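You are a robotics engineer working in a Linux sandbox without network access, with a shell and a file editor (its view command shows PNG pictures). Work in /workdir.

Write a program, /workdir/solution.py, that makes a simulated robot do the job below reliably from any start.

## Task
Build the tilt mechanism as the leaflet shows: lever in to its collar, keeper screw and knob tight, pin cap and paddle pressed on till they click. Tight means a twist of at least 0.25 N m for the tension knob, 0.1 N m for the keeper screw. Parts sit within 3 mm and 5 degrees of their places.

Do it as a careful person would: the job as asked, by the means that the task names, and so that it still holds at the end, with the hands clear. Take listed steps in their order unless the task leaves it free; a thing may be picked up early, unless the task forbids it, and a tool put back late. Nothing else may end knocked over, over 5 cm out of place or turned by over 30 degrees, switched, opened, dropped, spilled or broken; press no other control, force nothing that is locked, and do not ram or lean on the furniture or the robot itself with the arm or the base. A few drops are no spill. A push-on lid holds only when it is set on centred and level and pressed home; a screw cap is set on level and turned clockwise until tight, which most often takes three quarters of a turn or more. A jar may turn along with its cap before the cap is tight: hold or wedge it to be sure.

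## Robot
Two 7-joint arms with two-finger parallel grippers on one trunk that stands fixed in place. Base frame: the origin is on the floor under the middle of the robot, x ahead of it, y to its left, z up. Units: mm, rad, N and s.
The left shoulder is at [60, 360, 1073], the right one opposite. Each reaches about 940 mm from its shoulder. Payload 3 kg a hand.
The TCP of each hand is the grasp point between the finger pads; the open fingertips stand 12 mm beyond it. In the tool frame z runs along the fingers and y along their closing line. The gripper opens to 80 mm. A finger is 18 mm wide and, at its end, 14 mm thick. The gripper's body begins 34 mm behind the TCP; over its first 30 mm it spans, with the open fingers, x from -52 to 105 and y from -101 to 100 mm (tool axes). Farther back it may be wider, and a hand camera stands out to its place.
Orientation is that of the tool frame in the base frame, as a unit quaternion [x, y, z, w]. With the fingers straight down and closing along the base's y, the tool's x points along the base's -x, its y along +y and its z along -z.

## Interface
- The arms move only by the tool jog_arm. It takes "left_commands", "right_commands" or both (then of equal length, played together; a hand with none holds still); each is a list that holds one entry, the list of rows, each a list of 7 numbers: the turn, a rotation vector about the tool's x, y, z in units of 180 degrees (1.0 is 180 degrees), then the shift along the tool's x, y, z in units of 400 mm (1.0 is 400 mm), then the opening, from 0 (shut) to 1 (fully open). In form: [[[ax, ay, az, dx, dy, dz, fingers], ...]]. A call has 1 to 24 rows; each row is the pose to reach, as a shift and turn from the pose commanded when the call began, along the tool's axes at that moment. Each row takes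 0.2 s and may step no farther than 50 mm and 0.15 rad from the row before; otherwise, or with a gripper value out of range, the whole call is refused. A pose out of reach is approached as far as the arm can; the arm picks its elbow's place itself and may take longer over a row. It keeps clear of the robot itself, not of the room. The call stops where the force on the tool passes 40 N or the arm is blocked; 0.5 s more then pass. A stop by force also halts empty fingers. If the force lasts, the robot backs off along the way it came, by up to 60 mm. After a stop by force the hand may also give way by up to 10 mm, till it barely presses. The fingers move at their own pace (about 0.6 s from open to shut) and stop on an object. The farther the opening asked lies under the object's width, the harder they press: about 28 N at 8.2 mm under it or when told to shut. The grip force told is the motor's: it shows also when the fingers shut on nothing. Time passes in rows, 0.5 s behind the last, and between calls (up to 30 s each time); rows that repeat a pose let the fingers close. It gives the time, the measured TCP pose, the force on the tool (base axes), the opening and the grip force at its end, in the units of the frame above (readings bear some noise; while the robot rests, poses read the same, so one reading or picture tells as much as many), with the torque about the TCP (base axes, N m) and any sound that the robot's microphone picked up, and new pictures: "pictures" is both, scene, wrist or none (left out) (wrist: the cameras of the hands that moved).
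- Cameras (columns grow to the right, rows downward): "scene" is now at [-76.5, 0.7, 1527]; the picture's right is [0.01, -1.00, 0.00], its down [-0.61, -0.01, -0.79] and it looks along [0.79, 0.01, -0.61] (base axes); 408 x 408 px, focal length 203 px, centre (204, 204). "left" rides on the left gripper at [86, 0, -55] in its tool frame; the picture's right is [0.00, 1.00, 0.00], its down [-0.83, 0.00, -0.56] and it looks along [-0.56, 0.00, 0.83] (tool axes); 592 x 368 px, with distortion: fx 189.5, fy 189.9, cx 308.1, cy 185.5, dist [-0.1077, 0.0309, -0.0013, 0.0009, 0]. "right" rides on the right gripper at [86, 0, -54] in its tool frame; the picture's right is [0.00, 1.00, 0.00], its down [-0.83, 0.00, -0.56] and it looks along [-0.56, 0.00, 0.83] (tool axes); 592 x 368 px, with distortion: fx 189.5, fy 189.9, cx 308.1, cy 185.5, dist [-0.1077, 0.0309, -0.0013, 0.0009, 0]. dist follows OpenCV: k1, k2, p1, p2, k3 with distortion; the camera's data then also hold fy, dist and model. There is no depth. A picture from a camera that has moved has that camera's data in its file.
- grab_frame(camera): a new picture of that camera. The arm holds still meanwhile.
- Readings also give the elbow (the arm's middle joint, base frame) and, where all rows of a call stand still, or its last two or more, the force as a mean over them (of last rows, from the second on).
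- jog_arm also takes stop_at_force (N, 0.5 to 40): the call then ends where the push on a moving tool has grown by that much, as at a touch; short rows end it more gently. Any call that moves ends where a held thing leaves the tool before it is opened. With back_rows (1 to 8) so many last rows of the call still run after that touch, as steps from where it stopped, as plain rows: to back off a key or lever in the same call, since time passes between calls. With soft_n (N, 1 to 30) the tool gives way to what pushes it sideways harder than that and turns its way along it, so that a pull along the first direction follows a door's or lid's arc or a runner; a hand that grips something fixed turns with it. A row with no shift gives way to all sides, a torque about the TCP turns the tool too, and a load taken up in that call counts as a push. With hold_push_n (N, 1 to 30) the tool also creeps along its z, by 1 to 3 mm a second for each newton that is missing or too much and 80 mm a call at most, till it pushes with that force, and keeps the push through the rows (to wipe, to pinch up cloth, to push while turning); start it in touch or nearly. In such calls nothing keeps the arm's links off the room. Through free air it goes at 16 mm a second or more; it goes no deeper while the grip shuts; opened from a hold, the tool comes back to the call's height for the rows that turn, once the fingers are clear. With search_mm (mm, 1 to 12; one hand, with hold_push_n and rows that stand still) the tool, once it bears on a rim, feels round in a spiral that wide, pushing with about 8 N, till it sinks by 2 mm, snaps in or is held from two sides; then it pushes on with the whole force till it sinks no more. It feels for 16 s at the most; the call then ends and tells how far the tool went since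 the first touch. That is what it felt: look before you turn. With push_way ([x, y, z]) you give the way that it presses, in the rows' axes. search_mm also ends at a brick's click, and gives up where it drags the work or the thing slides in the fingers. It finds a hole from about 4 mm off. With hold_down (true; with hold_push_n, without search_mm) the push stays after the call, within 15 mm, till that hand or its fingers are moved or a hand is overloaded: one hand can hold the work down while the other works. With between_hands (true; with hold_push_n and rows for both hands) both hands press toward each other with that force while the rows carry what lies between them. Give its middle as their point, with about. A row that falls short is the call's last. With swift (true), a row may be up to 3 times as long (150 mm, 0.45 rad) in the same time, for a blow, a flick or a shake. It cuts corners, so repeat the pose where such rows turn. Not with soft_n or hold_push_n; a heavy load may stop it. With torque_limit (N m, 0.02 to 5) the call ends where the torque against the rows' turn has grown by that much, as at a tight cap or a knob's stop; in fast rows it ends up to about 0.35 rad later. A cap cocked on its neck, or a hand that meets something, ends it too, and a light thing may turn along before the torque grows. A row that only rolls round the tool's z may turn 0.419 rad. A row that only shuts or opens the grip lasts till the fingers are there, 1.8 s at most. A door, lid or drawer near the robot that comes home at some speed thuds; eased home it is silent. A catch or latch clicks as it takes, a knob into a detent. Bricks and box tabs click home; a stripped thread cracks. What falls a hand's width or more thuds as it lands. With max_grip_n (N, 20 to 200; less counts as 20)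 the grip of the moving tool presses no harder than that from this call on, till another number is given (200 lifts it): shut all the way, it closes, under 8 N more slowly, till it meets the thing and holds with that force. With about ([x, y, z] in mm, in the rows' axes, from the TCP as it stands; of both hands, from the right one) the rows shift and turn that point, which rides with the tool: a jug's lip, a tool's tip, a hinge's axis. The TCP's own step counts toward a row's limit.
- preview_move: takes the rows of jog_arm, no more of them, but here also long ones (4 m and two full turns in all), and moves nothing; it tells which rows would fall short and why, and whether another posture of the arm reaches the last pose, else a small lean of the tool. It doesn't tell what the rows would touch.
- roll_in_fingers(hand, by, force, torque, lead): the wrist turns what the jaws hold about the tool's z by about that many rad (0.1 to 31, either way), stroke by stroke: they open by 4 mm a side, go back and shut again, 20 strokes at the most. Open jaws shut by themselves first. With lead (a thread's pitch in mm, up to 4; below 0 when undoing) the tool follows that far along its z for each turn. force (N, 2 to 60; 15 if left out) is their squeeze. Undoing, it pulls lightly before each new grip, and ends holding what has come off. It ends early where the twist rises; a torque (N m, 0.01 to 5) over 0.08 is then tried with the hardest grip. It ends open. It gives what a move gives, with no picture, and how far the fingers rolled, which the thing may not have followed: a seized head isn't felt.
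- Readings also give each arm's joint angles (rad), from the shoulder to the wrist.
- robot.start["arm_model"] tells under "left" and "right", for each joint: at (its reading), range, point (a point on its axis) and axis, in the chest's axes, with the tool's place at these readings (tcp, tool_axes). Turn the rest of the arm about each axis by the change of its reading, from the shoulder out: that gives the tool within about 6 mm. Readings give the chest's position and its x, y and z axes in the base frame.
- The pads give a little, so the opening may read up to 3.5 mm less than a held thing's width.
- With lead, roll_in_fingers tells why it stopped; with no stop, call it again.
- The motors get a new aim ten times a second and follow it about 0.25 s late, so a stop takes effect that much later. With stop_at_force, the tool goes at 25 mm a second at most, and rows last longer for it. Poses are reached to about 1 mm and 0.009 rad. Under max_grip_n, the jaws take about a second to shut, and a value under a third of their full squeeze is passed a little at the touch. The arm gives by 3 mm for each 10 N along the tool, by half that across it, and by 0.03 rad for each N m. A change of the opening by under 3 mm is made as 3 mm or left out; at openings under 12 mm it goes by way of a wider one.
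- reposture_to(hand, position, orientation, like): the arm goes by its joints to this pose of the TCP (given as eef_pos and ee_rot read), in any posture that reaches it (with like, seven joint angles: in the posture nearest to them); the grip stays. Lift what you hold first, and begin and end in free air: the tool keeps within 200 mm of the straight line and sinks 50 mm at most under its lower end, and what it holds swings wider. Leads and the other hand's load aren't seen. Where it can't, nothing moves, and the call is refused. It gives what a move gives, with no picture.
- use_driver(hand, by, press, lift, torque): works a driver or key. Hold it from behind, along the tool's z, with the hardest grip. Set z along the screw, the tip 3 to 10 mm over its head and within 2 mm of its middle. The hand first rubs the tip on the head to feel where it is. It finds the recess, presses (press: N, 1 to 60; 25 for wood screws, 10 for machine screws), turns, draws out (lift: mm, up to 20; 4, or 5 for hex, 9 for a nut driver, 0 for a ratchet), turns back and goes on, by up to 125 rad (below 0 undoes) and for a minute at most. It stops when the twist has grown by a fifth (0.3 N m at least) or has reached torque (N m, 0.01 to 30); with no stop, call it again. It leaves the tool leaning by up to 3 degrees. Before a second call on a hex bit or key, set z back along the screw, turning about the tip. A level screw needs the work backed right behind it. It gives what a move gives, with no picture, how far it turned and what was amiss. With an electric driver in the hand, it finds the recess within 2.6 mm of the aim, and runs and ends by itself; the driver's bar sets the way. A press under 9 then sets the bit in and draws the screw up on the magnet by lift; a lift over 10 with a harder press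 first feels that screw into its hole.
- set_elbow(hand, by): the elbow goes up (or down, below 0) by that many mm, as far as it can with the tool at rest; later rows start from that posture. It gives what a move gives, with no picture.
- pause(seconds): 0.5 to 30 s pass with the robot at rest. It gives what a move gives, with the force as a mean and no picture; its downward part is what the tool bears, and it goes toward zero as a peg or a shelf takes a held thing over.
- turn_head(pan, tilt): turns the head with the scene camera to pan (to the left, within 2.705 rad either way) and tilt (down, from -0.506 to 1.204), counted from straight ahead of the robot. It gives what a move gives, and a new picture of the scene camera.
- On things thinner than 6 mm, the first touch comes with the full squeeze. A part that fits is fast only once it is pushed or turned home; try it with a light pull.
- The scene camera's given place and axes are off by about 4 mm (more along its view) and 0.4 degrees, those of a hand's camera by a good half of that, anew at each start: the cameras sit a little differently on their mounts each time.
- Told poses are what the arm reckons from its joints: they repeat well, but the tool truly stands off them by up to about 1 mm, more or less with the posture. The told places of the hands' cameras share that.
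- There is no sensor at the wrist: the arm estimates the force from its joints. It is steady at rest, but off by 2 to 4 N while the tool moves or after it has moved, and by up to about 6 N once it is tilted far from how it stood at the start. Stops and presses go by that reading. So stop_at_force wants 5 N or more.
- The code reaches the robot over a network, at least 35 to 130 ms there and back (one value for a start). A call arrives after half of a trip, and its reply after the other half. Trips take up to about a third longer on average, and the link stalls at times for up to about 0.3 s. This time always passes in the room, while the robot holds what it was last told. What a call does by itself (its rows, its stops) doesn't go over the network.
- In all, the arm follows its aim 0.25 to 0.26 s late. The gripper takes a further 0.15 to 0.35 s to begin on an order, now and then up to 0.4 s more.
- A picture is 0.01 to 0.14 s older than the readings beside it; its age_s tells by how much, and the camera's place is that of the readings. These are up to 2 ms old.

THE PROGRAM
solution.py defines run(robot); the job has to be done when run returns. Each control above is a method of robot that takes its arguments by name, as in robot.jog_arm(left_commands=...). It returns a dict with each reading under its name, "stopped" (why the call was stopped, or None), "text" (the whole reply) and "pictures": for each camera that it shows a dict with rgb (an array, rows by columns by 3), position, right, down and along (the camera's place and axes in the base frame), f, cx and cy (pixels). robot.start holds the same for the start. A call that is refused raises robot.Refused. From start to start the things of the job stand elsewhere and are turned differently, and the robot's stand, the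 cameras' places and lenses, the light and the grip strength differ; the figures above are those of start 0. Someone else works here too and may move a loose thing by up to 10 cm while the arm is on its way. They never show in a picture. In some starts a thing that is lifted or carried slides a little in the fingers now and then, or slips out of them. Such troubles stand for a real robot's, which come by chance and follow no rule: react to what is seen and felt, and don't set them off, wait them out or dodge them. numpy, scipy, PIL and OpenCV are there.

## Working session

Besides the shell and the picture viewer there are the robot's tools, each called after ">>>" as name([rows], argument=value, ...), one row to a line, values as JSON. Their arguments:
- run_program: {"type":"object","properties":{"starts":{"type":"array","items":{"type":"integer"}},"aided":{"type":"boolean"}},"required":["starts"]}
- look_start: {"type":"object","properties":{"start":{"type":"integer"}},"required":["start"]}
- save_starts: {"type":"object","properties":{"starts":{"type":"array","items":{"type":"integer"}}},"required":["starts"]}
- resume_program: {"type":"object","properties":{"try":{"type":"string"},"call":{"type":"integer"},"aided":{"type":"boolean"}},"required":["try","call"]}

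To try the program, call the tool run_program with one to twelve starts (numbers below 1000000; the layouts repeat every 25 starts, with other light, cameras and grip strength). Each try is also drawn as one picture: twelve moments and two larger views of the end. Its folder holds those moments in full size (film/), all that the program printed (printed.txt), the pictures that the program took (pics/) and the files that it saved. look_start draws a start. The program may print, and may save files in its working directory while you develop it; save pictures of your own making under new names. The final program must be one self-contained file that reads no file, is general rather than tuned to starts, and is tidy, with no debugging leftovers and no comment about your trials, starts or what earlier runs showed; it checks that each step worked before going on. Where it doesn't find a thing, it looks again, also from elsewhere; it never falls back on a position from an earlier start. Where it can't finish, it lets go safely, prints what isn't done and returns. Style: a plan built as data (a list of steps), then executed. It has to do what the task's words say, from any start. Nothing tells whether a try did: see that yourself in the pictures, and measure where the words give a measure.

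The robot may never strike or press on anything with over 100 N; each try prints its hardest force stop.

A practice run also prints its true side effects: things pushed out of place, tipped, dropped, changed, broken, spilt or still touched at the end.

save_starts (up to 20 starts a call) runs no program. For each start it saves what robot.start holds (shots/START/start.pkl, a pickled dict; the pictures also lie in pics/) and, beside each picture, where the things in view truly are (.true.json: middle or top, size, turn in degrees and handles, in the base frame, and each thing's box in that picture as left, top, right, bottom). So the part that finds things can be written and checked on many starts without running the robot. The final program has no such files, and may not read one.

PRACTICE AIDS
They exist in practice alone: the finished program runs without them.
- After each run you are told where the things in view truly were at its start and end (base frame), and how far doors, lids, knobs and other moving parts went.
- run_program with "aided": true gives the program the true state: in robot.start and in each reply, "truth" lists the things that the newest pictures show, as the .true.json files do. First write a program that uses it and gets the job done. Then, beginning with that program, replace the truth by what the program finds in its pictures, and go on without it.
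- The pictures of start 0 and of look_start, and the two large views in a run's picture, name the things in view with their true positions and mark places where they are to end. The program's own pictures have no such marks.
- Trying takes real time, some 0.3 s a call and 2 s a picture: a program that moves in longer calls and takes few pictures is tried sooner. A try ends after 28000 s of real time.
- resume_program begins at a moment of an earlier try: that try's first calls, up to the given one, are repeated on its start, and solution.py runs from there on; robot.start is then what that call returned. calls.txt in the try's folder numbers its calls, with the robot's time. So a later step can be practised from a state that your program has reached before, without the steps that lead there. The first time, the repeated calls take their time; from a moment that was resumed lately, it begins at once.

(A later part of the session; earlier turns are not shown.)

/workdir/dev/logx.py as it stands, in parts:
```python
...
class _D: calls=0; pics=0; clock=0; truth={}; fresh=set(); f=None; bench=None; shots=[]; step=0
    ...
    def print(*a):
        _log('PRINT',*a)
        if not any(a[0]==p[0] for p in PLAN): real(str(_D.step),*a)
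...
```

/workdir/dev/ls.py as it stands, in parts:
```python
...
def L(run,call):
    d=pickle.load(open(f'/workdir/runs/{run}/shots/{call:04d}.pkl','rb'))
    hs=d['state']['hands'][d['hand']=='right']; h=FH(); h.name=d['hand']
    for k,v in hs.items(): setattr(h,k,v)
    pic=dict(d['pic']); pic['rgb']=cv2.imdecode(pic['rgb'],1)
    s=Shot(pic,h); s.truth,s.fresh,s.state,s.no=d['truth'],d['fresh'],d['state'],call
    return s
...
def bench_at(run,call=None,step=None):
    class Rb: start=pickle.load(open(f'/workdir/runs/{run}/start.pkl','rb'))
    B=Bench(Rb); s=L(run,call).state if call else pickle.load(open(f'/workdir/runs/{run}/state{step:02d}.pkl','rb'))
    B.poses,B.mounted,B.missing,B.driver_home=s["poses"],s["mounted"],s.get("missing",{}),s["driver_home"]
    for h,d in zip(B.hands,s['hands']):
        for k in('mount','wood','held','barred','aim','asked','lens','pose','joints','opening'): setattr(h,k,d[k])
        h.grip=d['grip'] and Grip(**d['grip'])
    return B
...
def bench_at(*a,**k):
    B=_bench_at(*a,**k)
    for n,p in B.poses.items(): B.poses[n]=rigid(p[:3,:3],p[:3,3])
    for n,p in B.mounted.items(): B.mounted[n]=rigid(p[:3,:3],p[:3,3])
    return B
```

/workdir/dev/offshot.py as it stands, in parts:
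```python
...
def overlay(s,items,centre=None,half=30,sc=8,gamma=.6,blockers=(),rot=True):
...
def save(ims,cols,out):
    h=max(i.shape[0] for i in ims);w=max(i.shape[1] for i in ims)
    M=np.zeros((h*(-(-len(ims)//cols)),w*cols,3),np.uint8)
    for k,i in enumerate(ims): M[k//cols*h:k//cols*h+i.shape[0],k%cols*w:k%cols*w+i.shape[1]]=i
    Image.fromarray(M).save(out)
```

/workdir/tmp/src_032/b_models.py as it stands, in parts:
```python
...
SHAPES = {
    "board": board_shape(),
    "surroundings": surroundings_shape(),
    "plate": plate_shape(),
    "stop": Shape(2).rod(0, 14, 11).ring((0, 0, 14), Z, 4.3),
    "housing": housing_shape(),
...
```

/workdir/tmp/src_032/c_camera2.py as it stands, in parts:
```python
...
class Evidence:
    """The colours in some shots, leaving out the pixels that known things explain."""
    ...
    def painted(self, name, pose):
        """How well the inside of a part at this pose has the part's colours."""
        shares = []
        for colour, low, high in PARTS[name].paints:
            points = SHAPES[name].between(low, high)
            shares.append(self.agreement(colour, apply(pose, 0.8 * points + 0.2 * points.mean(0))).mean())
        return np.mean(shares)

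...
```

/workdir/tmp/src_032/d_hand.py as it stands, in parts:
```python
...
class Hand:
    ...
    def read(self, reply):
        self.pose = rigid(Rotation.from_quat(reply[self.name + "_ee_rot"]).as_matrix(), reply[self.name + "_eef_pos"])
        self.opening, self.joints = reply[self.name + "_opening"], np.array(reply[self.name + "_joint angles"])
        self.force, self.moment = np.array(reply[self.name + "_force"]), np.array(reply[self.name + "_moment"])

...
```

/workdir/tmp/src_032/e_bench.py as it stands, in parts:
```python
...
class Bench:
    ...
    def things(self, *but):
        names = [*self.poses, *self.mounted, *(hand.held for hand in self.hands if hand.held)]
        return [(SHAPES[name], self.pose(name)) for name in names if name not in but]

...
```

```bash
cd /workdir && cat src/h_steps.py
```

```text
# ---------------------------------------------------------------- the steps

KNOB_LEAD = 1.5
NUDGES = [np.zeros(3)] * 2 + [apply(turn(Z, degrees), (size, 0, 0)) for size, degrees in
                              ((1, 90), (1, 270), (1, 0), (1, 180), (2, 45), (2, 225), (2, 135), (2, 315), (2.5, 180), (2.5, 0))]
# The screwdriver's pose as it passes from hand to hand, and the left hand's grips from behind.
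# The two hands close crosswise, so that each one's pads true up what the other's leave free.
MEETING = frame((0, 4, 3), (620, -130, 920))
FROM_BEHIND = grips(180, 29.2, (0,), (90, 270))
# Where the left hand holds against the push of the right one.
BACKINGS = {"cap": SEATS["pin"] @ shift(0, 0, 91.5), "paddle": frame(Y, (LEVER_HOLE[0], 33, 36))}


def clear_ground(bench, poses):
    """Moves aside what stands where the plate is to come."""
    for name in movable(bench):
        if min(gap(SHAPES["plate"], pose, apply(bench.pose(name), SHAPES[name].cloud)) for pose in poses) < 9:
            set_aside(bench, name)


def hold_board(bench, hand):
    """Presses the board down with the shut fingers; the push lasts till the hand is moved."""
    spots = apply(bench.board, list(itertools.product((-150, -110, -70, -30), hand.side * np.arange(260, 440, 35), [17])))
    ways = [[shift(spot + up * Z) @ turn(Z, roll) @ DOWN for up in (0, 70)] for spot in spots for roll in (0, 45, -45, 90, -90)]
    best, _ = bench.rate(hand, ways, 0, bench.cloud(hand), tight=6)
    if best is None:
        raise Trouble("there is no room to hold the board")
    bench.travel(hand, ways[best][1], 0)
    hand.feel(shift(0, 0, -8) @ ways[best][0], step=3)
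    hand.rows([hand.aim] * 6, hold_push_n=20, hold_down=True)


def draw_plate(bench):
    """Hooks the shut fingers behind the nearer cheek and draws the plate toward the robot."""
    plate = bench.poses["plate"]
    toward = -np.sign(plate[0, 1]) * plate[:3, 1]
    pull = toward * np.clip(plate[0, 3] - 790, 30, 90)
    clear_ground(bench, [shift(share * pull) @ plate for share in (0.5, 1)])
    hooks = [shift(10 * toward) @ plate @ shift(-5, 0, 52) @ turn(Z, 90 * np.sign(plate[0, 1])) @ turn(Y, pitch) @ DOWN
             for pitch in (-15, -22, -29)]
    rated = [(*bench.rate(hand, [[hook, shift(0, 0, 40) @ hook] for hook in hooks], 0, bench.points()), hand) for hand in bench.hands]
    best, _, hand = min(rated, key=lambda r: r[1])
    if best is None:
        raise Trouble("the plate is out of reach")
    bench.park(hand)
    hold_board(bench, hand.other)
    bench.travel(hand, shift(0, 0, 40) @ hooks[best], 0)
    if not hand.feel(hooks[best], step=4):
        hand.feel(shift(pull + 10 * toward + 14 * Z) @ hooks[best], force=36, step=5)
    hand.feel(shift(-6 * toward) @ hand.aim, shift(0, 0, 40) @ hand.aim, force=15, step=5)
    hand.other.line(shift(0, 0, 30) @ hand.other.aim, step=6)


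def bring_plate(bench):
    work = bench.board @ WORK
    clear_ground(bench, [work])
    if "plate" not in bench.poses:
        locate(bench, "plate")
    if apart(bench.poses["plate"], work) > 6:
        if not direct_move(bench, "plate", on_floor(work), bench.hands, movable(bench)):
            draw_plate(bench)
            withdraw(bench)
            survey(bench)  # the board may have slid along
        hand = fetch(bench, "plate", on_floor(work), bench.hands).hand
        set_down(bench, hand, on_floor(work))
    sight_plate(bench, bench.left)
    if apart(bench.poses["plate"], work) > 10:
        raise Trouble("the plate is not at the place for the work")


def bring(bench, name):
    """Fetches a part and holds it before its seat; returns the turn that it has there."""
    hand = bench.hand_for(name)
    if bench.watcher is not hand:
        sight_plate(bench, hand)
    fetch(bench, name, in_seat(bench, name), [hand])
    return approach(bench, hand, in_seat(bench, name))


def take_aim(bench, hand):
    """Measures the load and, where enough of it shows, the plate in one picture."""
    shot = hand.look()
    shot.blockers.append((hand.other.shape(), hand.other.pose))
    if hand.held != DRIVER:
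        check_load(bench, hand, shot)
    found = fit_plate(bench, bench.poses["plate"], [shot], 1.5, (4, 3, 2, 1.5))
    if found.support > 0.3 and found.count > 100:
        bench.poses["plate"] = found.pose


def insert(bench, hand, spin):
    """Slides the load into its seat by feel; where it bears on something, tries a little to the sides."""
    name, part = hand.held, PARTS[hand.held]
    take_aim(bench, hand)
    seat, way = bench.seat(name), np.array(part.way, float)
    at = lambda point: seat @ shift(point) @ spin @ hand.grip.pose
    hand.feel(at(way[0]))
    depth = way[0, 2]
    for count, nudge in enumerate(NUDGES):
        ahead = [(*way[np.abs(way[:, 2] - depth).argmin(), :2], depth), *way[way[:, 2] < depth], way[-1] - 3 * Z]
        hand.feel(*(at(point + nudge) for point in ahead), force=part.push if count else 6, step=part.pace)
        if not hand.bears(hand.grip):
            raise Trouble(f"the {name} has left the fingers")
        depth = (inv(seat) @ bench.pose(name))[2, 3]
        if depth - way[-1, 2] <= part.home:
            bench.mounted[name] = inv(bench.poses["plate"]) @ seat @ shift(way[-1])
            return
        hand.line(shift(4 * seat[:3, 2]) @ hand.aim, step=4)
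        depth += 4
    hand.feel(shift((way[0, 2] - depth) * seat[:3, 2]) @ hand.aim, force=20, step=4)
    raise Trouble(f"the {name} does not go in")


def mount(bench, name):
    hand = bench.hand_for(name)
    if name not in bench.mounted:
        insert(bench, hand, bring(bench, name))
        let_go(hand)
    check_seat(bench, hand, name)


def set_screw(bench, name):
    mount(bench, name)
    check_seat(bench, bench.right, "keeper")


def touch(bench, hand, spot):
    """Sets the shut fingertips against a spot whose z points out of it; returns the force read before the touch."""
    pitches = [(pitch, spin) for pitch in (-28, -40, -55, 40, 55) for spin in range(0, 360, 15)]
    tips = [turn(Z, spin) @ turn(Y, pitch) @ DOWN @ shift(9.2 * np.sign(pitch), 0, -12.4) for pitch, spin in pitches]
    ways = [[spot @ shift(0, 0, out) @ tip for out in (4, 10, 20)] for tip in tips]
    best, _ = bench.rate(hand, ways, 0, bench.cloud(hand), [abs(pitch) / 15 for pitch, _ in pitches], 0)
    if best is None:
        raise Trouble(f"the {hand.name} hand has no room to press")
    bench.travel(hand, ways[best][-1], 0)
    hand.feel(ways[best][0], step=4)
    idle = hand.force
    if not hand.feel(spot @ shift(0, 0, -8) @ tips[best], force=5, step=1):
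        raise Trouble(f"the {hand.name} hand felt nothing to press on")
    return idle


def clicked(bench):
    return any("snap" in sound or "click" in sound for hand in bench.hands for sound in hand.sounds)


def squeeze(bench, idles):
    """Presses with both hands across the plate, equally hard and harder step by step, till it clicks; then eases off."""
    left, right = bench.hands
    ways, starts = [-hand.side * bench.poses["plate"][:3, 1] for hand in bench.hands], [hand.aim for hand in bench.hands]
    for force in (8, 14, 20, 25, 29, 33, 36, 42, 50):
        goals = [shift(way * np.clip((force + (hand.force - idle) @ way) / 2.4, 0, 6)) @ hand.aim
                 for hand, way, idle in zip(bench.hands, ways, idles)]
        reply = left.rows([blend(left.aim, goals[0], 0.5), goals[0]], partner=[blend(right.aim, goals[1], 0.5), goals[1]])
        if clicked(bench) or reply["stopped"]:
            break
    eased = [[blend(hand.aim, shift(-12 * way) @ start, share) for share in np.linspace(0, 1, 9)[1:]]
             for hand, way, start in zip(bench.hands, ways, starts)]
    left.rows(eased[0], partner=eased[1])


def press_on(bench, name):
    """The right hand pushes a part on till it clicks, while the left one holds against it."""
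    left, right = bench.hands
    if name == "paddle" and name not in bench.mounted:
        bench.mounted["lever"] = check_seat(bench, right, "lever")
    spin = None if name in bench.mounted else bring(bench, name)
    if spin is not None:
        left.sounds, right.sounds = [], []
    if not clicked(bench):
        idle = touch(bench, left, bench.poses["plate"] @ BACKINGS[name])
        if spin is not None:
            insert(bench, right, spin)
            let_go(right)
            if seated(bench, name, [right.look()]) is None:
                left.feel(shift(15 * bench.poses["plate"][:3, 1]) @ left.aim, force=15, step=5)
                check_seat(bench, right, name)
                idle = touch(bench, left, bench.poses["plate"] @ BACKINGS[name])
        if not clicked(bench):
            squeeze(bench, (idle, touch(bench, right, bench.pose(name) @ shift(0, 0, SHAPES[name].size[2] + 2))))
        left.feel(shift(15 * bench.poses["plate"][:3, 1]) @ left.aim, force=15, step=5)
    check_seat(bench, right, name)
    if not clicked(bench):
        raise Trouble(f"the {name} has not clicked")


def screw_on_knob(bench):
    """Sets the knob on the stud and turns it till it is down and tight."""
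    hand = bench.left
    if "knob" in bench.mounted:
        grip, place = PARTS["knob"].grips[0], on_floor(bench.pose("knob"))
        cost, pose = access(bench, hand, "knob", grip, place, bench.cloud(hand, "knob"))
        if cost == np.inf:
            raise Trouble("there is no room to turn the knob")
        bench.travel(hand, shift(0, 0, 50) @ pose @ grip.pose, grip.width + 12)
        hand.feel(pose @ grip.pose, step=4)
    else:
        insert(bench, hand, bring(bench, "knob"))
        grip, hand.held, hand.grip = hand.grip, None, None
    to_go, tight = (bench.mounted["knob"] - SEATS["knob"])[2, 3], False
    for _ in range(8):
        reply = hand.work("roll_in_fingers", by=20, force=30, torque=0.4, lead=KNOB_LEAD)
        to_go, tight = to_go - reply["fingers rolled"] * KNOB_LEAD / (2 * np.pi), "twist" in (reply["stopped"] or "")
        if reply["stopped"] or to_go < -5:
            break
    if tight and to_go > 3.5:  # it has jammed on the way down
        hand.work("roll_in_fingers", by=-3, force=30, torque=1, lead=-KNOB_LEAD)
    bench.mounted["knob"] = SEATS["knob"] @ shift(0, 0, 0 if tight and to_go < 3.5 else np.clip(to_go, 5, 10))
    hand.asked = 0
    hand.fingers(grip.width + 10)
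    hand.feel(shift(0, 0, 45) @ hand.aim, force=12, step=5)
    if not (tight and to_go < 3.5):
        raise Trouble("the knob is not down and tight")
    check_seat(bench, hand, "knob")


def hand_over(bench, giver, choices):
    """Passes the screwdriver to the other hand, which takes it in one of the given grips."""
    taker = giver.other
    bench.park(taker)
    bench.travel(giver, MEETING @ giver.grip.pose)
    shots = [giver.look()]
    check_load(bench, giver, shots[0])
    ways = [[bench.pose(DRIVER) @ grip.pose @ shift(0, 0, -out) for out in (0, 25, 55)] for grip in choices]
    best, _ = bench.rate(taker, ways, 46, bench.cloud(taker), [grip.cost for grip in choices])
    if best is None:
        raise Trouble("there is no room to pass the screwdriver")
    bench.travel(taker, ways[best][-1], 46)
    shots.append(taker.look())
    shots[1].blockers.append((giver.shape(), giver.pose))
    pose = fit(SHAPES[DRIVER], bench.pose(DRIVER), shots, (1.5, 1.5, 1.5, 1, 1, 1)).pose
    for roll in (0, 7.5, -7.5, 15, -15, 0):  # the opening tells when the pads lie on the flats of the handle
        grip = replace(choices[best], pose=turn(Z, roll) @ choices[best].pose)
        taker.fingers(46)
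        if not taker.feel(pose @ grip.pose, force=8, step=5):
            taker.fingers(0)
        if not grip.width + 0.6 < taker.opening < 38:
            break
    if not taker.bears(grip):
        taker.fingers(46)
        taker.feel(ways[best][-1], force=15, step=5)
        raise Trouble(f"the {taker.name} hand did not get hold of the screwdriver")
    taker.held, taker.move, taker.grip = DRIVER, replace(giver.move, grip=grip), grip
    giver.grip = replace(giver.grip, width=38)
    let_go(giver)
    giver.line(giver.aim @ shift(0, 0, -50), step=15)
    bench.park(giver)


def sight_tip(hand):
    """Measures where the screwdriver's tip is: how far out by a touch on the board below, and how far aside by sight."""
    touched, length = hand.feel(shift(0, 0, -70) @ hand.aim, force=5), hand.pose[2, 3] - BOARD
    hand.line(shift(0, 0, 45) @ hand.aim, step=10)
    tip = find_tip(hand.look(), length) if touched and hand.bears(hand.grip) else None
    if tip is not None:
        hand.grip = replace(hand.grip, pose=shift(-hand.move.grip.pose[:3, 3]) @ hand.move.grip.pose @ swing(tip, Z) @ shift(-tip))
    return tip


def true_up(bench, hand):
    """Finds the screwdriver's tip; if it points far aside, stands it on the board and brings the hand over it."""
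    spots = apply(bench.board, list(itertools.product(range(-110, 1, 10), range(100, 390, 10), [0])))
    spot = spots[cKDTree(bench.points(DRIVER)[:, :2]).query(spots[:, :2])[0].argmax()]
    approach(bench, hand, Place(shift(spot), np.outer((20, 25), Z), 0))
    tip = sight_tip(hand)
    for _ in range(2):
        if tip is not None and norm(tip[:2]) > 7.5:
            hand.line(shift(0, 0, -35) @ hand.aim, step=10)
            hand.feel(shift(0, 0, -25) @ hand.aim, force=5)
            hand.line(hand.aim @ shift(tip[0], tip[1], 2), step=1.5)
            hand.line(shift(0, 0, 12) @ hand.aim, step=4)
            tip = sight_tip(hand)
    return tip is not None and norm(tip[:2]) < 12


def pick_driver(bench):
    locate(bench, DRIVER)
    pose = bench.poses[DRIVER]
    if bench.driver_home is None:
        bench.driver_home = pose
    move = direct_move(bench, DRIVER, on_floor(pose), [bench.right])
    if move:
        return pick(bench, move)
    fetch(bench, DRIVER, on_floor(bench.driver_home), [bench.right])


def take_driver(bench):
    """Ends with the screwdriver held from behind by the left hand."""
    if bench.left.held != DRIVER:
        if bench.right.held != DRIVER:
            pick_driver(bench)
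        lay = bench.right.move.source
        flats = inv(lay) @ frame(lay[:3, 2], lay[:3, 3])
        hand_over(bench, bench.right, [replace(grip, pose=flats @ grip.pose) for grip in FROM_BEHIND])
    if not true_up(bench, bench.left):
        if bench.left.bears(bench.left.grip):
            return_driver(bench)
        raise Trouble("the screwdriver does not sit straight in the left hand")


def drive_screw(bench):
    """Turns the keeper screw in till it is down and tight."""
    take_driver(bench)
    hand, length = bench.left, SHAPES["screw"].size[2]
    head = lambda: bench.seat("screw") @ shift(0, 0, PARTS["screw"].way[-1][2] + length)
    approach(bench, hand, Place(head(), np.outer((6, 25), Z), 0))
    hand.line(about(hand.aim, bench.pose(DRIVER)[:3, 3], swing(hand.aim[:3, 2], -Z)))
    for height in (10, 4):
        take_aim(bench, hand)
        if hand.feel(shift((head() - bench.pose(DRIVER))[:3, 3] + height * Z) @ hand.aim, step=3):
            hand.line(shift(0, 0, 5) @ hand.aim, step=3)
    for _ in range(7):
        stopped = hand.work("use_driver", by=60, press=10, lift=4, torque=0.3)["stopped"]
        if stopped:
            break
    hand.feel(shift(0, 0, -10) @ hand.aim, force=5, step=1)
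    proud = (inv(bench.seat("screw")) @ bench.pose(DRIVER))[2, 3] - length + 1
    hand.line(shift(0, 0, 30) @ hand.aim, step=3)
    if "twist" not in (stopped or "") or abs(proud) > 3:
        raise Trouble(f"the keeper screw is not down and tight ({stopped})")
    bench.mounted["screw"], bench.screw_tight = SEATS["screw"], True


def return_driver(bench):
    home = bench.driver_home
    if home is None:
        return
    if bench.left.held == DRIVER:
        hand_over(bench, bench.left, PARTS[DRIVER].grips)
    if bench.right.held != DRIVER:
        pick_driver(bench)
    set_down(bench, bench.right, on_floor(home))
    locate(bench, DRIVER)
    if apart(bench.poses[DRIVER] @ turn(Z, -heading(inv(home) @ bench.poses[DRIVER])), home) > 20:
        raise Trouble("the screwdriver is not back in its place")
    bench.driver_home = None


def withdraw(bench):
    for hand in bench.hands:
        bench.park(hand)


# ---------------------------------------------------------------- the plan

PLAN = [
    ("find the parts", survey),
    ("bring the plate within reach of both hands", bring_plate),
    ("calibrate the hand cameras on the plate", calibrate_cameras),
    ("set the rubber stop on its peg", mount, "stop"),
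    ("lower the housing between the cheeks", mount, "housing"),
    ("push the pivot pin through", mount, "pin"),
    ("press the pin cap on", press_on, "cap"),
    ("set the spring over the stud", mount, "spring"),
    ("set the sleeve over the spring", mount, "sleeve"),
    ("lay the washer on the spring", mount, "washer"),
    ("screw the tension knob on tight", screw_on_knob),
    ("push the lever in to its collar", mount, "lever"),
    ("set the keeper over the lever", mount, "keeper"),
    ("set the keeper screw in its hole", set_screw, "screw"),
    ("tighten the keeper screw", drive_screw),
    ("put the screwdriver back", return_driver),
    ("press the paddle on", press_on, "paddle"),
    ("stand the gas lift in the socket", mount, "gas lift"),
    ("take the hands away", withdraw),
]
TRIES = 5


def recover(bench):
    """After a trouble: notes what the hands have lost, and sets down what they still hold, except the screwdriver."""
    bench.watcher = None
    for hand in bench.hands:
        name = hand.held
        if hand.drift > 1.7 and name != "plate":
            bench.unwind(hand)
        if name and not hand.bears(hand.grip):
            bench.poses[name] = grounded(name, bench.pose(name), BOARD)
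            hand.held = hand.grip = None
        elif name == "plate":
            set_down(bench, hand, on_floor(bench.board @ WORK))
        elif name and name != DRIVER:
            free = (pose for spot in free_spots(bench, name) for pose in free_poses(bench, name, spot, PARTS[name].rests))
            cloud, poses = bench.cloud(hand), itertools.chain([hand.move.source], free)
            place = next((p for p in map(on_floor, poses) if access(bench, hand, name, hand.move.grip, p, cloud)[0] < np.inf), None)
            if place is None:
                raise Trouble(f"there is no place to set the {name} down")
            set_down(bench, hand, place)


def resume(bench, action):
    """Gets ready to try a step again; the keeper and its screw may have been upset as long as they are loose."""
    recover(bench)
    if action not in (drive_screw, return_driver) and any(hand.held == DRIVER for hand in bench.hands):
        return_driver(bench)
    for name in ("keeper", "screw"):
        if name in bench.mounted and not bench.screw_tight and not bench.right.held:
            check_seat(bench, bench.right, name)


def attempt(bench, action, *arguments):
    try:
        action(bench, *arguments)
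        return True
    except Trouble as trouble:
        print(f"  trouble: {trouble}")
        return False


def give_up(bench, steps):
    for action in (recover, return_driver, withdraw):
        if "board" in bench.poses:
            any(attempt(bench, action) for _ in range(2))
    print("Not done: " + "; ".join(title for title, *_ in steps))


def run(robot):
    bench, index, failures, went_well = Bench(robot), 0, [0] * len(PLAN), True
    while index < len(PLAN):
        title, action, *part = PLAN[index]
        print(title)
        went_well = (went_well or attempt(bench, resume, action)) and attempt(bench, action, *part)
        failures[index] += not went_well
        if failures[index] == TRIES:
            return give_up(bench, PLAN[index:])
        undone = [i for i, (_, _, *part) in enumerate(PLAN[:index]) if part and part[0] not in bench.mounted]
        index = min(undone + [index + went_well])
    print("The tilt mechanism is built.")
```

```bash
cd /workdir && cat dev/ls.py dev/logx.py dev/short.sh dev/build.sh /tmp/p1.py; ls runs | tail -15; ls dev
```

```text
"""exec(open('dev/ls.py').read()): L(run,call) -> Shot with .truth .state ; bench_at(run,call)"""
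exec(open('/workdir/dev/base.py').read())
from PIL import Image
class FH:
    shapes={}; shape=Hand.shape
def L(run,call):
    d=pickle.load(open(f'/workdir/runs/{run}/shots/{call:04d}.pkl','rb'))
    hs=d['state']['hands'][d['hand']=='right']; h=FH(); h.name=d['hand']
    for k,v in hs.items(): setattr(h,k,v)
    pic=dict(d['pic']); pic['rgb']=cv2.imdecode(pic['rgb'],1)
    s=Shot(pic,h); s.truth,s.fresh,s.state,s.no=d['truth'],d['fresh'],d['state'],call
    return s
def calls(run): return [int(f[-8:-4]) for f in sorted(glob.glob(f'/workdir/runs/{run}/shots/*.pkl'))]
def bench_at(run,call=None,step=None):
    class Rb: start=pickle.load(open(f'/workdir/runs/{run}/start.pkl','rb'))
    B=Bench(Rb); s=L(run,call).state if call else pickle.load(open(f'/workdir/runs/{run}/state{step:02d}.pkl','rb'))
    B.poses,B.mounted,B.missing,B.driver_home=s["poses"],s["mounted"],s.get("missing",{}),s["driver_home"]
    for h,d in zip(B.hands,s['hands']):
        for k in('mount','wood','held','barred','aim','asked','lens','pose','joints','opening'): setattr(h,k,d[k])
        h.grip=d['grip'] and Grip(**d['grip'])
    return B
def TC(s,n): return np.array(s.truth[n]['centre'],float)
exec(open('/workdir/dev/offshot.py').read().split('def overlay')[1].join(['def overlay','']))
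_bench_at=bench_at
def bench_at(*a,**k):
    B=_bench_at(*a,**k)
    for n,p in B.poses.items(): B.poses[n]=rigid(p[:3,:3],p[:3,3])
    for n,p in B.mounted.items(): B.mounted[n]=rigid(p[:3,:3],p[:3,3])
    return B


# ================================================================ DEV LOGGER (not part of the final program)
import pickle, os, json, time, traceback, sys
_NAMES={'mechanism plate':'plate','rubber stop':'stop','rocker housing':'housing','pivot pin':'pin','tension spring':'spring','spring sleeve':'sleeve','spring washer':'washer','height lever':'lever','lever keeper':'keeper','short gas lift':'gas lift','pin cap':'cap','tension knob':'knob','height paddle':'paddle','cross screwdriver':'screwdriver','keeper screw':'screw'}
class _D: calls=0; pics=0; clock=0; truth={}; fresh=set(); f=None; bench=None; shots=[]; step=0
def _log(*a):
    if _D.f is None: _D.f=open('log.txt','a',buffering=1)
    _D.f.write('%4d %6.1f '%(_D.calls,_D.clock)+' '.join(str(x) for x in a)+'\n')
def _r(v,n=1): return np.round(np.asarray(v,float),n).tolist()
def _where(): return '>'.join(f.name for f in traceback.extract_stack()[:-2] if not f.name.startswith(('_','<')) and f.name not in('run','attempt','call','rows','line','main','wrapper'))[-70:]
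def _err(name,pose):
    t=_D.truth.get(name)
    if t is None: return 'notruth'
    e=apply(pose,SHAPES[name].middle)-np.array(t['centre'])
    s='err%s'%_r(e)
    if name in('plate','housing','keeper'): s+=' dyaw %.1f'%((heading(pose)-t['yaw']-(-90 if name=='keeper' else 90)+180)%360-180)
    return s+(' tilt %.0f'%t.get('tilt',0))+('' if name in _D.fresh else ' STALE')
def _rel(name):
    t,p=_D.truth.get(name),_D.truth.get('plate')
    if not t or not p: return ''
    P=shift(p['centre'][0],p['centre'][1],749)@turn(Z,p['yaw']+90)
    return 'true-in-plate %s want %s'%(_r(apply(inv(P),t['centre'])),_r(apply(SEATS[name],SHAPES[name].middle)) if name in SEATS else '')
_call=Hand.call
def _call2(self,control,**a):
    try: reply=_call(self,control,**a)
    finally: _D.calls+=1
    _D.clock=reply.get('clock',0)
    opts={k:(len(v[0]) if k.endswith('commands') else v) for k,v in a.items()}
    extra=[l for l in reply['text'].splitlines() if l.startswith('heard')] if control=='jog_arm' else [l for l in reply['text'].splitlines() if not l.startswith(('left_','right_','chest','head ','clock'))]
    _log(self.name[0],control[:4],str(opts).replace('_commands','').replace("'",'').replace('stop_at_force','saf'),'p',_r(self.pose[:3,3]),'z',_r(self.pose[:3,2],2),'F',_r(self.force),'op %.1f'%self.opening,
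         'q',_r(self.joints,1),'STOP:'+str(reply['stopped']) if reply['stopped'] else '',extra or '',_where())
    return reply
Hand.call=_call2
_track=Hand.track
def _track2(self,poses,stopped):
    _track(self,poses,stopped)
    if apart(poses[0],poses[-1])>.01:
        with open('track.txt','a') as f: f.write(json.dumps([_D.calls,self.name,bool(stopped),self.held,_r((poses[-1]-poses[-2])[:3,3],2),_r((self.pose-poses[-1])[:3,3],2),_r(rotvec(self.pose@inv(poses[-1])),2),_r(self.force),_r(self.doubt,2),round(apart(poses[0],poses[-1]),1)])+'\n')
Hand.track=_track2
def _look(self):
    reply=self.robot.grab_frame(camera=self.name); _D.calls+=1; _D.pics+=1; _D.clock=reply.get('clock',_D.clock)
    _D.fresh=set()
    for x in reply.get('truth') or []:
        n=_NAMES.get(x['name'],x['name']); _D.truth[n]=x; _D.fresh.add(n)
    pic=reply['pictures'][self.name]; self.pose=camera_pose(pic)@inv(self.lens); shot=Shot(pic,self); shot.no=_D.calls; B=_D.bench
    os.makedirs('shots',exist_ok=True)
    pickle.dump(dict(pic={**pic,'rgb':cv2.imencode('.png',np.asarray(pic['rgb'],np.uint8))[1]},hand=self.name,truth=dict(_D.truth),fresh=_D.fresh,state=_state(B)),open('shots/%04d.pkl'%_D.calls,'wb'))
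    _log(self.name[0],'LOOK',_where())
    return shot
Hand.look=_look
def _state(B):
    return dict(poses=dict(B.poses),mounted=dict(B.mounted),missing=dict(B.missing),watcher=B.watcher and B.watcher.name,driver_home=B.driver_home,screw_tight=B.screw_tight,calls=_D.calls,step=_D.step,truth=dict(_D.truth),
        hands=[dict(mount=h.mount,wood=h.wood,held=h.held,grip=h.grip and dict(vars(h.grip)),sounds=list(h.sounds),barred=list(h.barred),aim=h.aim,asked=h.asked,doubt=h.doubt.copy(),move=h.move and (dict(vars(h.move.grip)),h.move.source),lens=h.lens,pose=h.pose,joints=h.joints,opening=h.opening) for h in B.hands])
_fit=fit
def fit(shape,pose,shots,slack,*a,**k):
    f=_fit(shape,pose,shots,slack,*a,**k); who=sys._getframe(1).f_code.co_name
    if who not in('examine','<listcomp>','find_board'):
        n=next(n for n,s in SHAPES.items() if s is shape)
        _log('  FIT',who,n,'shots',[getattr(s,'no',0) for s in shots],'sup %.2f n %d'%(f.support,f.count),'moved',_r(apply(f.pose,shape.middle)-apply(pose,shape.middle)),'turned',_r(rotvec(f.pose@inv(pose))),_err(n,f.pose))
    return f
_exam=Evidence.examine
def _exam2(self,name,pose):
    f=_exam(self,name,pose)
    if sys._getframe(1).f_code.co_name=='confirm': _log('  EXAM',name,'sup %.2f n %d'%(f.support,f.count),_err(name,f.pose))
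    return f
Evidence.examine=_exam2
_search=Evidence.search
def _search2(self,name,*a,**k):
    t=time.process_time(); fits=_search(self,name,*a,**k)
    _log('  SEARCH',name,' | '.join('%.2f %s'%(f.support,_err(name,f.pose)) for f in distinct(name,fits)[:3]),'cpu %.1f'%(time.process_time()-t))
    return fits
Evidence.search=_search2
_confirm=confirm
def confirm(B,name,pose):
    ok=_confirm(B,name,pose); _log('  CONFIRM',name,ok,_err(name,B.poses[name]) if ok else '', 'z',_r(B.poses[name][:3,2],2) if ok else ''); return ok
_pick=pick
def pick(B,m):
    _log('  PICK',m.name,m.hand.name,'grip',PARTS[m.name].grips.index(m.grip) if m.grip in PARTS[m.name].grips else 'S','w %.0f'%m.grip.width,'lean %.0f'%angle((m.source@m.grip.pose)[:3,2],-Z),'cost %.1f'%m.cost,'to',_r(m.target.pose[:3,3])); return _pick(B,m)
_seat=check_seat
def check_seat(B,h,name):
    try: return _seat(B,h,name)
    finally: _log('  SEAT',name,name in B.mounted,_rel(name))
_insert=insert
def insert(B,h,spin):
    name=h.held
    try: return _insert(B,h,spin)
    finally: _log('  INSERTED',name,name in B.mounted,'in seat frame',_r((inv(B.seat(name))@h.pose@inv(h.grip.pose))[:3,3]))
_seated=seated
def seated(B,name,shots):
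    p=_seated(B,name,shots); _log('  SEATED',name,p is not None,[s.no for s in shots],_rel(name)); return p
_ftip=find_tip
def find_tip(shot,length):
    t=_ftip(shot,length); _log('  TIP',None if t is None else _r(t),'op %.1f'%shot.opening); return t
_load=check_load
def check_load(B,h,shot):
    before=B.pose(h.held); _load(B,h,shot); _log('  LOAD',h.held,'moved',_r((B.pose(h.held)-before)[:3,3]),_err(h.held,B.pose(h.held)))
_cal=calibrate
def calibrate(h,*a):
    p=_cal(h,*a); _log('  MOUNT',h.name,_r(h.mount,2),'' if p is None else _err('plate',p)); return p
_tinit=Trouble.__init__
def _tinit2(self,*a): _tinit(self,*a); _log('TROUBLE',*a,_where())
Trouble.__init__=_tinit2
_carry=attempt
def attempt(B,action,*a):
    _D.bench=B; k=next((i for i,p in enumerate(PLAN) if p[1] is action and p[2:]==a),-1)
    _log('==== STEP',k,action.__name__,*(a if k>=0 else ()),'cpu %.0f'%time.process_time())
    if k>=0:
        _D.step=k
        if not os.path.exists('state%02d.pkl'%k): pickle.dump(_state(B),open('state%02d.pkl'%k,'wb'))
    if _D.step>_CFG.get('until',99): raise SystemExit
    return _carry(B,action,*a)
_CFG=json.load(open('/workdir/tmp/cfg.json')) if os.path.exists('/workdir/tmp/cfg.json') else {}
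_binit=Bench.__init__
def _binit2(B,robot):
    if 'state' in _CFG:
        first=pickle.load(open(_CFG['start'],'rb'))
        for k in('arm_model','pictures'): robot.start[k]=first[k]
    else: pickle.dump({k:robot.start[k] for k in robot.start},open('start.pkl','wb'))
    _binit(B,robot); _D.bench=B
    for x in robot.start.get('truth') or []: _D.truth[_NAMES.get(x['name'],x['name'])]=x
    if 'state' in _CFG:
        s=pickle.load(open(_CFG['state'],'rb')); _D.calls=s['calls']; _D.truth=s['truth']
        B.poses,B.mounted,B.missing,B.driver_home=s["poses"],s["mounted"],s.get("missing",{}),s["driver_home"]; B.screw_tight=s.get("screw_tight",False); B.watcher=s['watcher'] and getattr(B,s['watcher'])
        for h,d in zip(B.hands,s['hands']):
            for k in('mount','wood','held','sounds','barred','aim','asked','lens','doubt'): setattr(h,k,d[k])
            h.move=d['move'] and Move(0,h,h.held,Grip(**d['move'][0]),d['move'][1],None)
            h.grip=d['grip'] and Grip(**d['grip'])
Bench.__init__=_binit2
_run=run
def run(robot):
    global print
    real=print
    def print(*a):
        _log('PRINT',*a)
        if not any(a[0]==p[0] for p in PLAN): real(str(_D.step),*a)
    if 'state' in _CFG:
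        k=pickle.load(open(_CFG['state'],'rb'))['step']
        PLAN[:k]=[('skip',lambda b:None)]*k
    try: _run(robot)
    except SystemExit: real('until')
    except Exception:
        _log('CRASH',traceback.format_exc()); real('CRASH',traceback.format_exc()[-400:])
    _log('END cpu %.0f'%time.process_time())
short () 
{ 
    sed 's/ q \[[^]]*\]//; s/STOP:stopped in row \([0-9]*\) ([a-z]* hand): /ST\1 /; s/the force on the tool changed by as much as was asked; the commanded pose now lies on the row.s line, as far along as the tool got/touch/; s/mount>bring>//; s/ jog_//' | cut -c1-${1:-190}
}
#!/bin/sh
# build.sh [extra files]: concatenates src/*.py and the extras into solution.py
cd /workdir; cat src/*.py "$@" > solution.py; python3 -m py_compile solution.py
import re
def sub(f,a,b,n=1):
    p='/workdir/src/'+f; s=open(p).read()
    assert s.count(a)>=1,(f,a)
    assert n==0 or s.count(a)==n,(f,a,s.count(a))
    open(p,'w').write(s.replace(a,b))
031_start7
031_start8
031_start9
032_start12
032_start13
032_start14
032_start15
032_start16
032_start17
032_start18
032_start19
032_start2
032_start4
032_start5
032_start8
base.py
build.sh
camlib.py
col1.py
d1.py
d2.py
dry.py
dryall.sh
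ev_knob.py
ev_plate.py
exp1.py
exp10.py
exp11.py
exp12.py
exp2.py
exp3.py
exp4.py
exp5.py
exp6.py
exp7.py
exp8.py
exp9.py
explib.py
fitlib.py
k1.py
k2.py
k3.py
k4.py
k5.py
k6.py
kin.py
lab.py
lg.sh
logx.py
ls.py
m_fing.py
m_parts.py
m_plate.py
mc.py
mont.py
off.py
offshot.py
rests.py
s1.py
s10.py
s11.py
s12.py
s13.py
s2.py
s3.py
s4.py
s5.py
s6.py
s7.py
s8.py
s9.py
short.sh
sr.py
sr2.py
surv.py
t1.py
t2.py
t3.py
t4.py
t5.py
t6.py
t7.py
t8.py
table.py
tipdata.py
tr.py
view.py
```

```bash
cd /workdir && . dev/short.sh; grep -n "TROUBLE\|==== STEP" runs/032_start14/log.txt | short 170 | tail -30; grep -n "PICK pin" -A8 runs/032_start14/log.txt | short 170 | head -40; cat dev/offshot.py
```

```text
2:   0    0.0 ==== STEP 0 survey cpu 1
43:  20   18.5 ==== STEP 1 bring_plate cpu 27
101:  57  113.3 ==== STEP 2 calibrate_cameras cpu 30
125:  75  150.9 ==== STEP 3 mount stop cpu 33
165:  98  191.2 ==== STEP 4 mount housing cpu 35
205: 120  236.4 ==== STEP 5 mount pin cpu 37
219: 128  249.9 TROUBLE the pin is no longer where it was fetch>pick>pick
222: 128  249.9 ==== STEP -1 resume cpu 39
223: 128  249.9 ==== STEP 5 mount pin cpu 39
241: 139  268.0 TROUBLE the pin is no longer where it was fetch>pick>pick
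244: 139  268.0 ==== STEP -1 resume cpu 41
245: 139  268.0 ==== STEP 5 mount pin cpu 41
263: 150  286.1 TROUBLE the pin is no longer where it was fetch>pick>pick
266: 150  286.1 ==== STEP -1 resume cpu 43
267: 150  286.1 ==== STEP 5 mount pin cpu 43
284: 161  304.3 TROUBLE the pin is no longer where it was fetch>pick>pick
287: 161  304.3 ==== STEP -1 resume cpu 45
288: 161  304.3 ==== STEP 5 mount pin cpu 45
305: 172  325.4 TROUBLE the pin is no longer where it was fetch>pick>pick
307: 172  325.4 ==== STEP -1 recover cpu 47
308: 172  325.4 ==== STEP 15 return_driver cpu 47
309: 172  325.4 ==== STEP 18 withdraw cpu 47
214: 125  244.8   PICK pin left grip 170 w 16 lean 15 cost 11.2 to [743.1, 478.9, 743.8]
215- 126  247.7 l {left: 3} p [624.3, 328.5, 845.7] z [-0.0, 0.0, -1.0] F [-0.4, -0.7, -2.0] op 22.6   fetch>pick>pick>travel>fingers
216- 127  249.9 l {left: 4, saf: np.float64(12.509470105699348)} p [626.3, 361.3, 821.4] z [0.0, -0.26, -0.97] F [-0.3, -2.4, -2.5] op 22.6   fetch>pick>pick>travel>follo
217- 128  249.9 l LOOK fetch>pick>pick
218- 128  249.9   FIT refit pin shots [128] sup 0.48 n 84 moved [0.4, 0.1, 0.0] turned [0.0, -0.0, 0.7] err[0.6, -1.1, -0.5] tilt 90
219- 128  249.9 TROUBLE the pin is no longer where it was fetch>pick>pick
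220- 128  249.9 PRINT   trouble: the pin is no longer where it was
221- 128  249.9 PRINT push the pivot pin through
222- 128  249.9 ==== STEP -1 resume cpu 39
--
236: 136  262.9   PICK pin left grip 170 w 16 lean 15 cost 11.2 to [743.1, 478.9, 743.8]
237- 137  265.8 l {left: 3} p [629.6, 328.0, 845.4] z [0.0, 0.0, -1.0] F [-1.2, -0.5, -1.7] op 23.2   fetch>pick>pick>travel>fingers
238- 138  268.0 l {left: 4, saf: np.float64(12.498065419132288)} p [626.5, 361.1, 821.1] z [-0.0, -0.26, -0.97] F [0.6, -2.5, -2.0] op 23.2   fetch>pick>pick>travel>follo
239- 139  268.0 l LOOK fetch>pick>pick
240- 139  268.0   FIT refit pin shots [139] sup 0.45 n 84 moved [0.1, -0.5, 0.0] turned [0.0, -0.0, -0.1] err[0.3, -1.5, -0.6] tilt 90
241- 139  268.0 TROUBLE the pin is no longer where it was fetch>pick>pick
242- 139  268.0 PRINT   trouble: the pin is no longer where it was
243- 139  268.0 PRINT push the pivot pin through
244- 139  268.0 ==== STEP -1 resume cpu 41
--
258: 147  280.8   PICK pin left grip 170 w 16 lean 15 cost 11.2 to [743.1, 478.9, 743.8]
259- 148  283.9 l {left: 3} p [625.0, 328.8, 844.8] z [-0.0, -0.0, -1.0] F [-0.2, -0.2, -0.9] op 23.0   fetch>pick>pick>travel>fingers
260- 149  286.1 l {left: 4, saf: np.float64(11.660378679243962)} p [626.3, 361.3, 821.1] z [-0.0, -0.26, -0.97] F [1.1, -2.1, -1.5] op 23.0   fetch>pick>pick>travel>follo
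261- 150  286.1 l LOOK fetch>pick>pick
262- 150  286.1   FIT refit pin shots [150] sup 0.44 n 84 moved [-0.0, -0.2, 0.0] turned [0.0, -0.0, -0.6] err[0.3, -1.4, -0.8] tilt 90
263- 150  286.1 TROUBLE the pin is no longer where it was fetch>pick>pick
264- 150  286.1 PRINT   trouble: the pin is no longer where it was
265- 150  286.1 PRINT push the pivot pin through
266- 150  286.1 ==== STEP -1 resume cpu 43
--
279: 158  299.4   PICK pin left grip 170 w 16 lean 15 cost 11.2 to [743.1, 478.9, 743.8]
280- 159  302.1 l {left: 3} p [628.5, 328.1, 844.6] z [0.0, -0.0, -1.0] F [-0.8, -0.9, -0.7] op 23.2   fetch>pick>pick>travel>fingers
281- 160  304.3 l {left: 4, saf: np.float64(11.974987179402888)} p [627.2, 361.0, 821.0] z [-0.0, -0.26, -0.97] F [1.8, -2.4, -1.6] op 23.2   fetch>pick>pick>travel>follo
282- 161  304.3 l LOOK fetch>pick>pick
283- 161  304.3   FIT refit pin shots [161] sup 0.47 n 82 moved [-0.1, 0.3, 0.0] turned [0.0, -0.0, -0.3] err[0.2, -1.1, -0.9] tilt 90
284- 161  304.3 TROUBLE the pin is no longer where it was fetch>pick>pick
285- 161  304.3 PRINT   trouble: the pin is no longer where it was
286- 161  304.3 PRINT push the pivot pin through
287- 161  304.3 ==== STEP -1 resume cpu 45
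--
"""load saved pictures as Shots: exec after off.py"""
from PIL import Image, ImageDraw
class FakeHand:
    shapes={}
    shape=Hand.shape
def loadshot(path,mount=None,opening=80):
    path=path.replace('.png','').replace('.json','')
    d=json.load(open(path+'.json')); d['rgb']=np.array(Image.open(path+'.png').convert('RGB'))
    h=FakeHand(); h.mount=np.zeros(6) if mount is None else mount; h.opening=opening
    c=shift(d['position']); c[:3,:3]=Rotation.from_matrix(np.column_stack([d['right'],d['down'],d['along']])).as_matrix()
    lens=shift(86,0,-54.5); lens[:3,:3]=Rotation.from_matrix(np.array([[0,1,0],[-.829,0,-.559],[-.559,0,.829]]).T).as_matrix()
    h.pose=c@inv(lens)
    return Shot(d,h)
def overlay(s,items,centre=None,half=30,sc=8,gamma=.6,blockers=(),rot=True):
    if centre is None: x0=y0=0; H,W=s.rgb.shape[:2]
    else:
        c=s.project(np.array([centre],float))[0]; x0,y0=int(c[0])-half,int(c[1])-half; H=W=2*half
    M=np.array([[sc,0,-(x0-.5)*sc-.5],[0,sc,-(y0-.5)*sc-.5]],float)
    im=cv2.warpAffine((255*(s.rgb/255)**gamma).astype(np.uint8),M,(int(W*sc),int(H*sc)),flags=cv2.INTER_CUBIC)
    for k,(sh,p) in enumerate(items):
        _,px,_=s.outline(sh,p,blockers)
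        for q in np.clip(np.nan_to_num(px@M[:,:2].T+M[:,2]),-9999,9999): cv2.circle(im,(int(round(q[0])),int(round(q[1]))),1 if sc>3 else 0,[(0,255,0),(255,0,255),(0,255,255),(255,255,0)][k%4],-1)
    return im[::-1,::-1].copy() if rot else im
def save(ims,cols,out):
    h=max(i.shape[0] for i in ims);w=max(i.shape[1] for i in ims)
    M=np.zeros((h*(-(-len(ims)//cols)),w*cols,3),np.uint8)
    for k,i in enumerate(ims): M[k//cols*h:k//cols*h+i.shape[0],k%cols*w:k%cols*w+i.shape[1]]=i
    Image.fromarray(M).save(out)
```

```bash
cd /workdir && export OMP_NUM_THREADS=1 && cat > /tmp/a1.py <<'E'
exec(open('dev/ls.py').read())
s=L('032_start14',128); B=bench_at('032_start14',128)
ev=Evidence([s],B.board,B.things('pin'))
p=B.poses['pin']
print(ev.painted('pin',p))
lay=ev.layers['grey'][0]
im=overlay(s,[(SHAPES['pin'],p)],sc=1.5,rot=False)
a=cv2.resize(np.uint8(np.dstack([lay[...,0]]*3)*255),None,fx=1.5,fy=1.5); b=cv2.resize(np.uint8(np.dstack([lay[...,1]]*3)*255),None,fx=1.5,fy=1.5)
save([im,a,b],2,'tmp/a.png')
E
python3 /tmp/a1.py
```

```text
0.00810062
```

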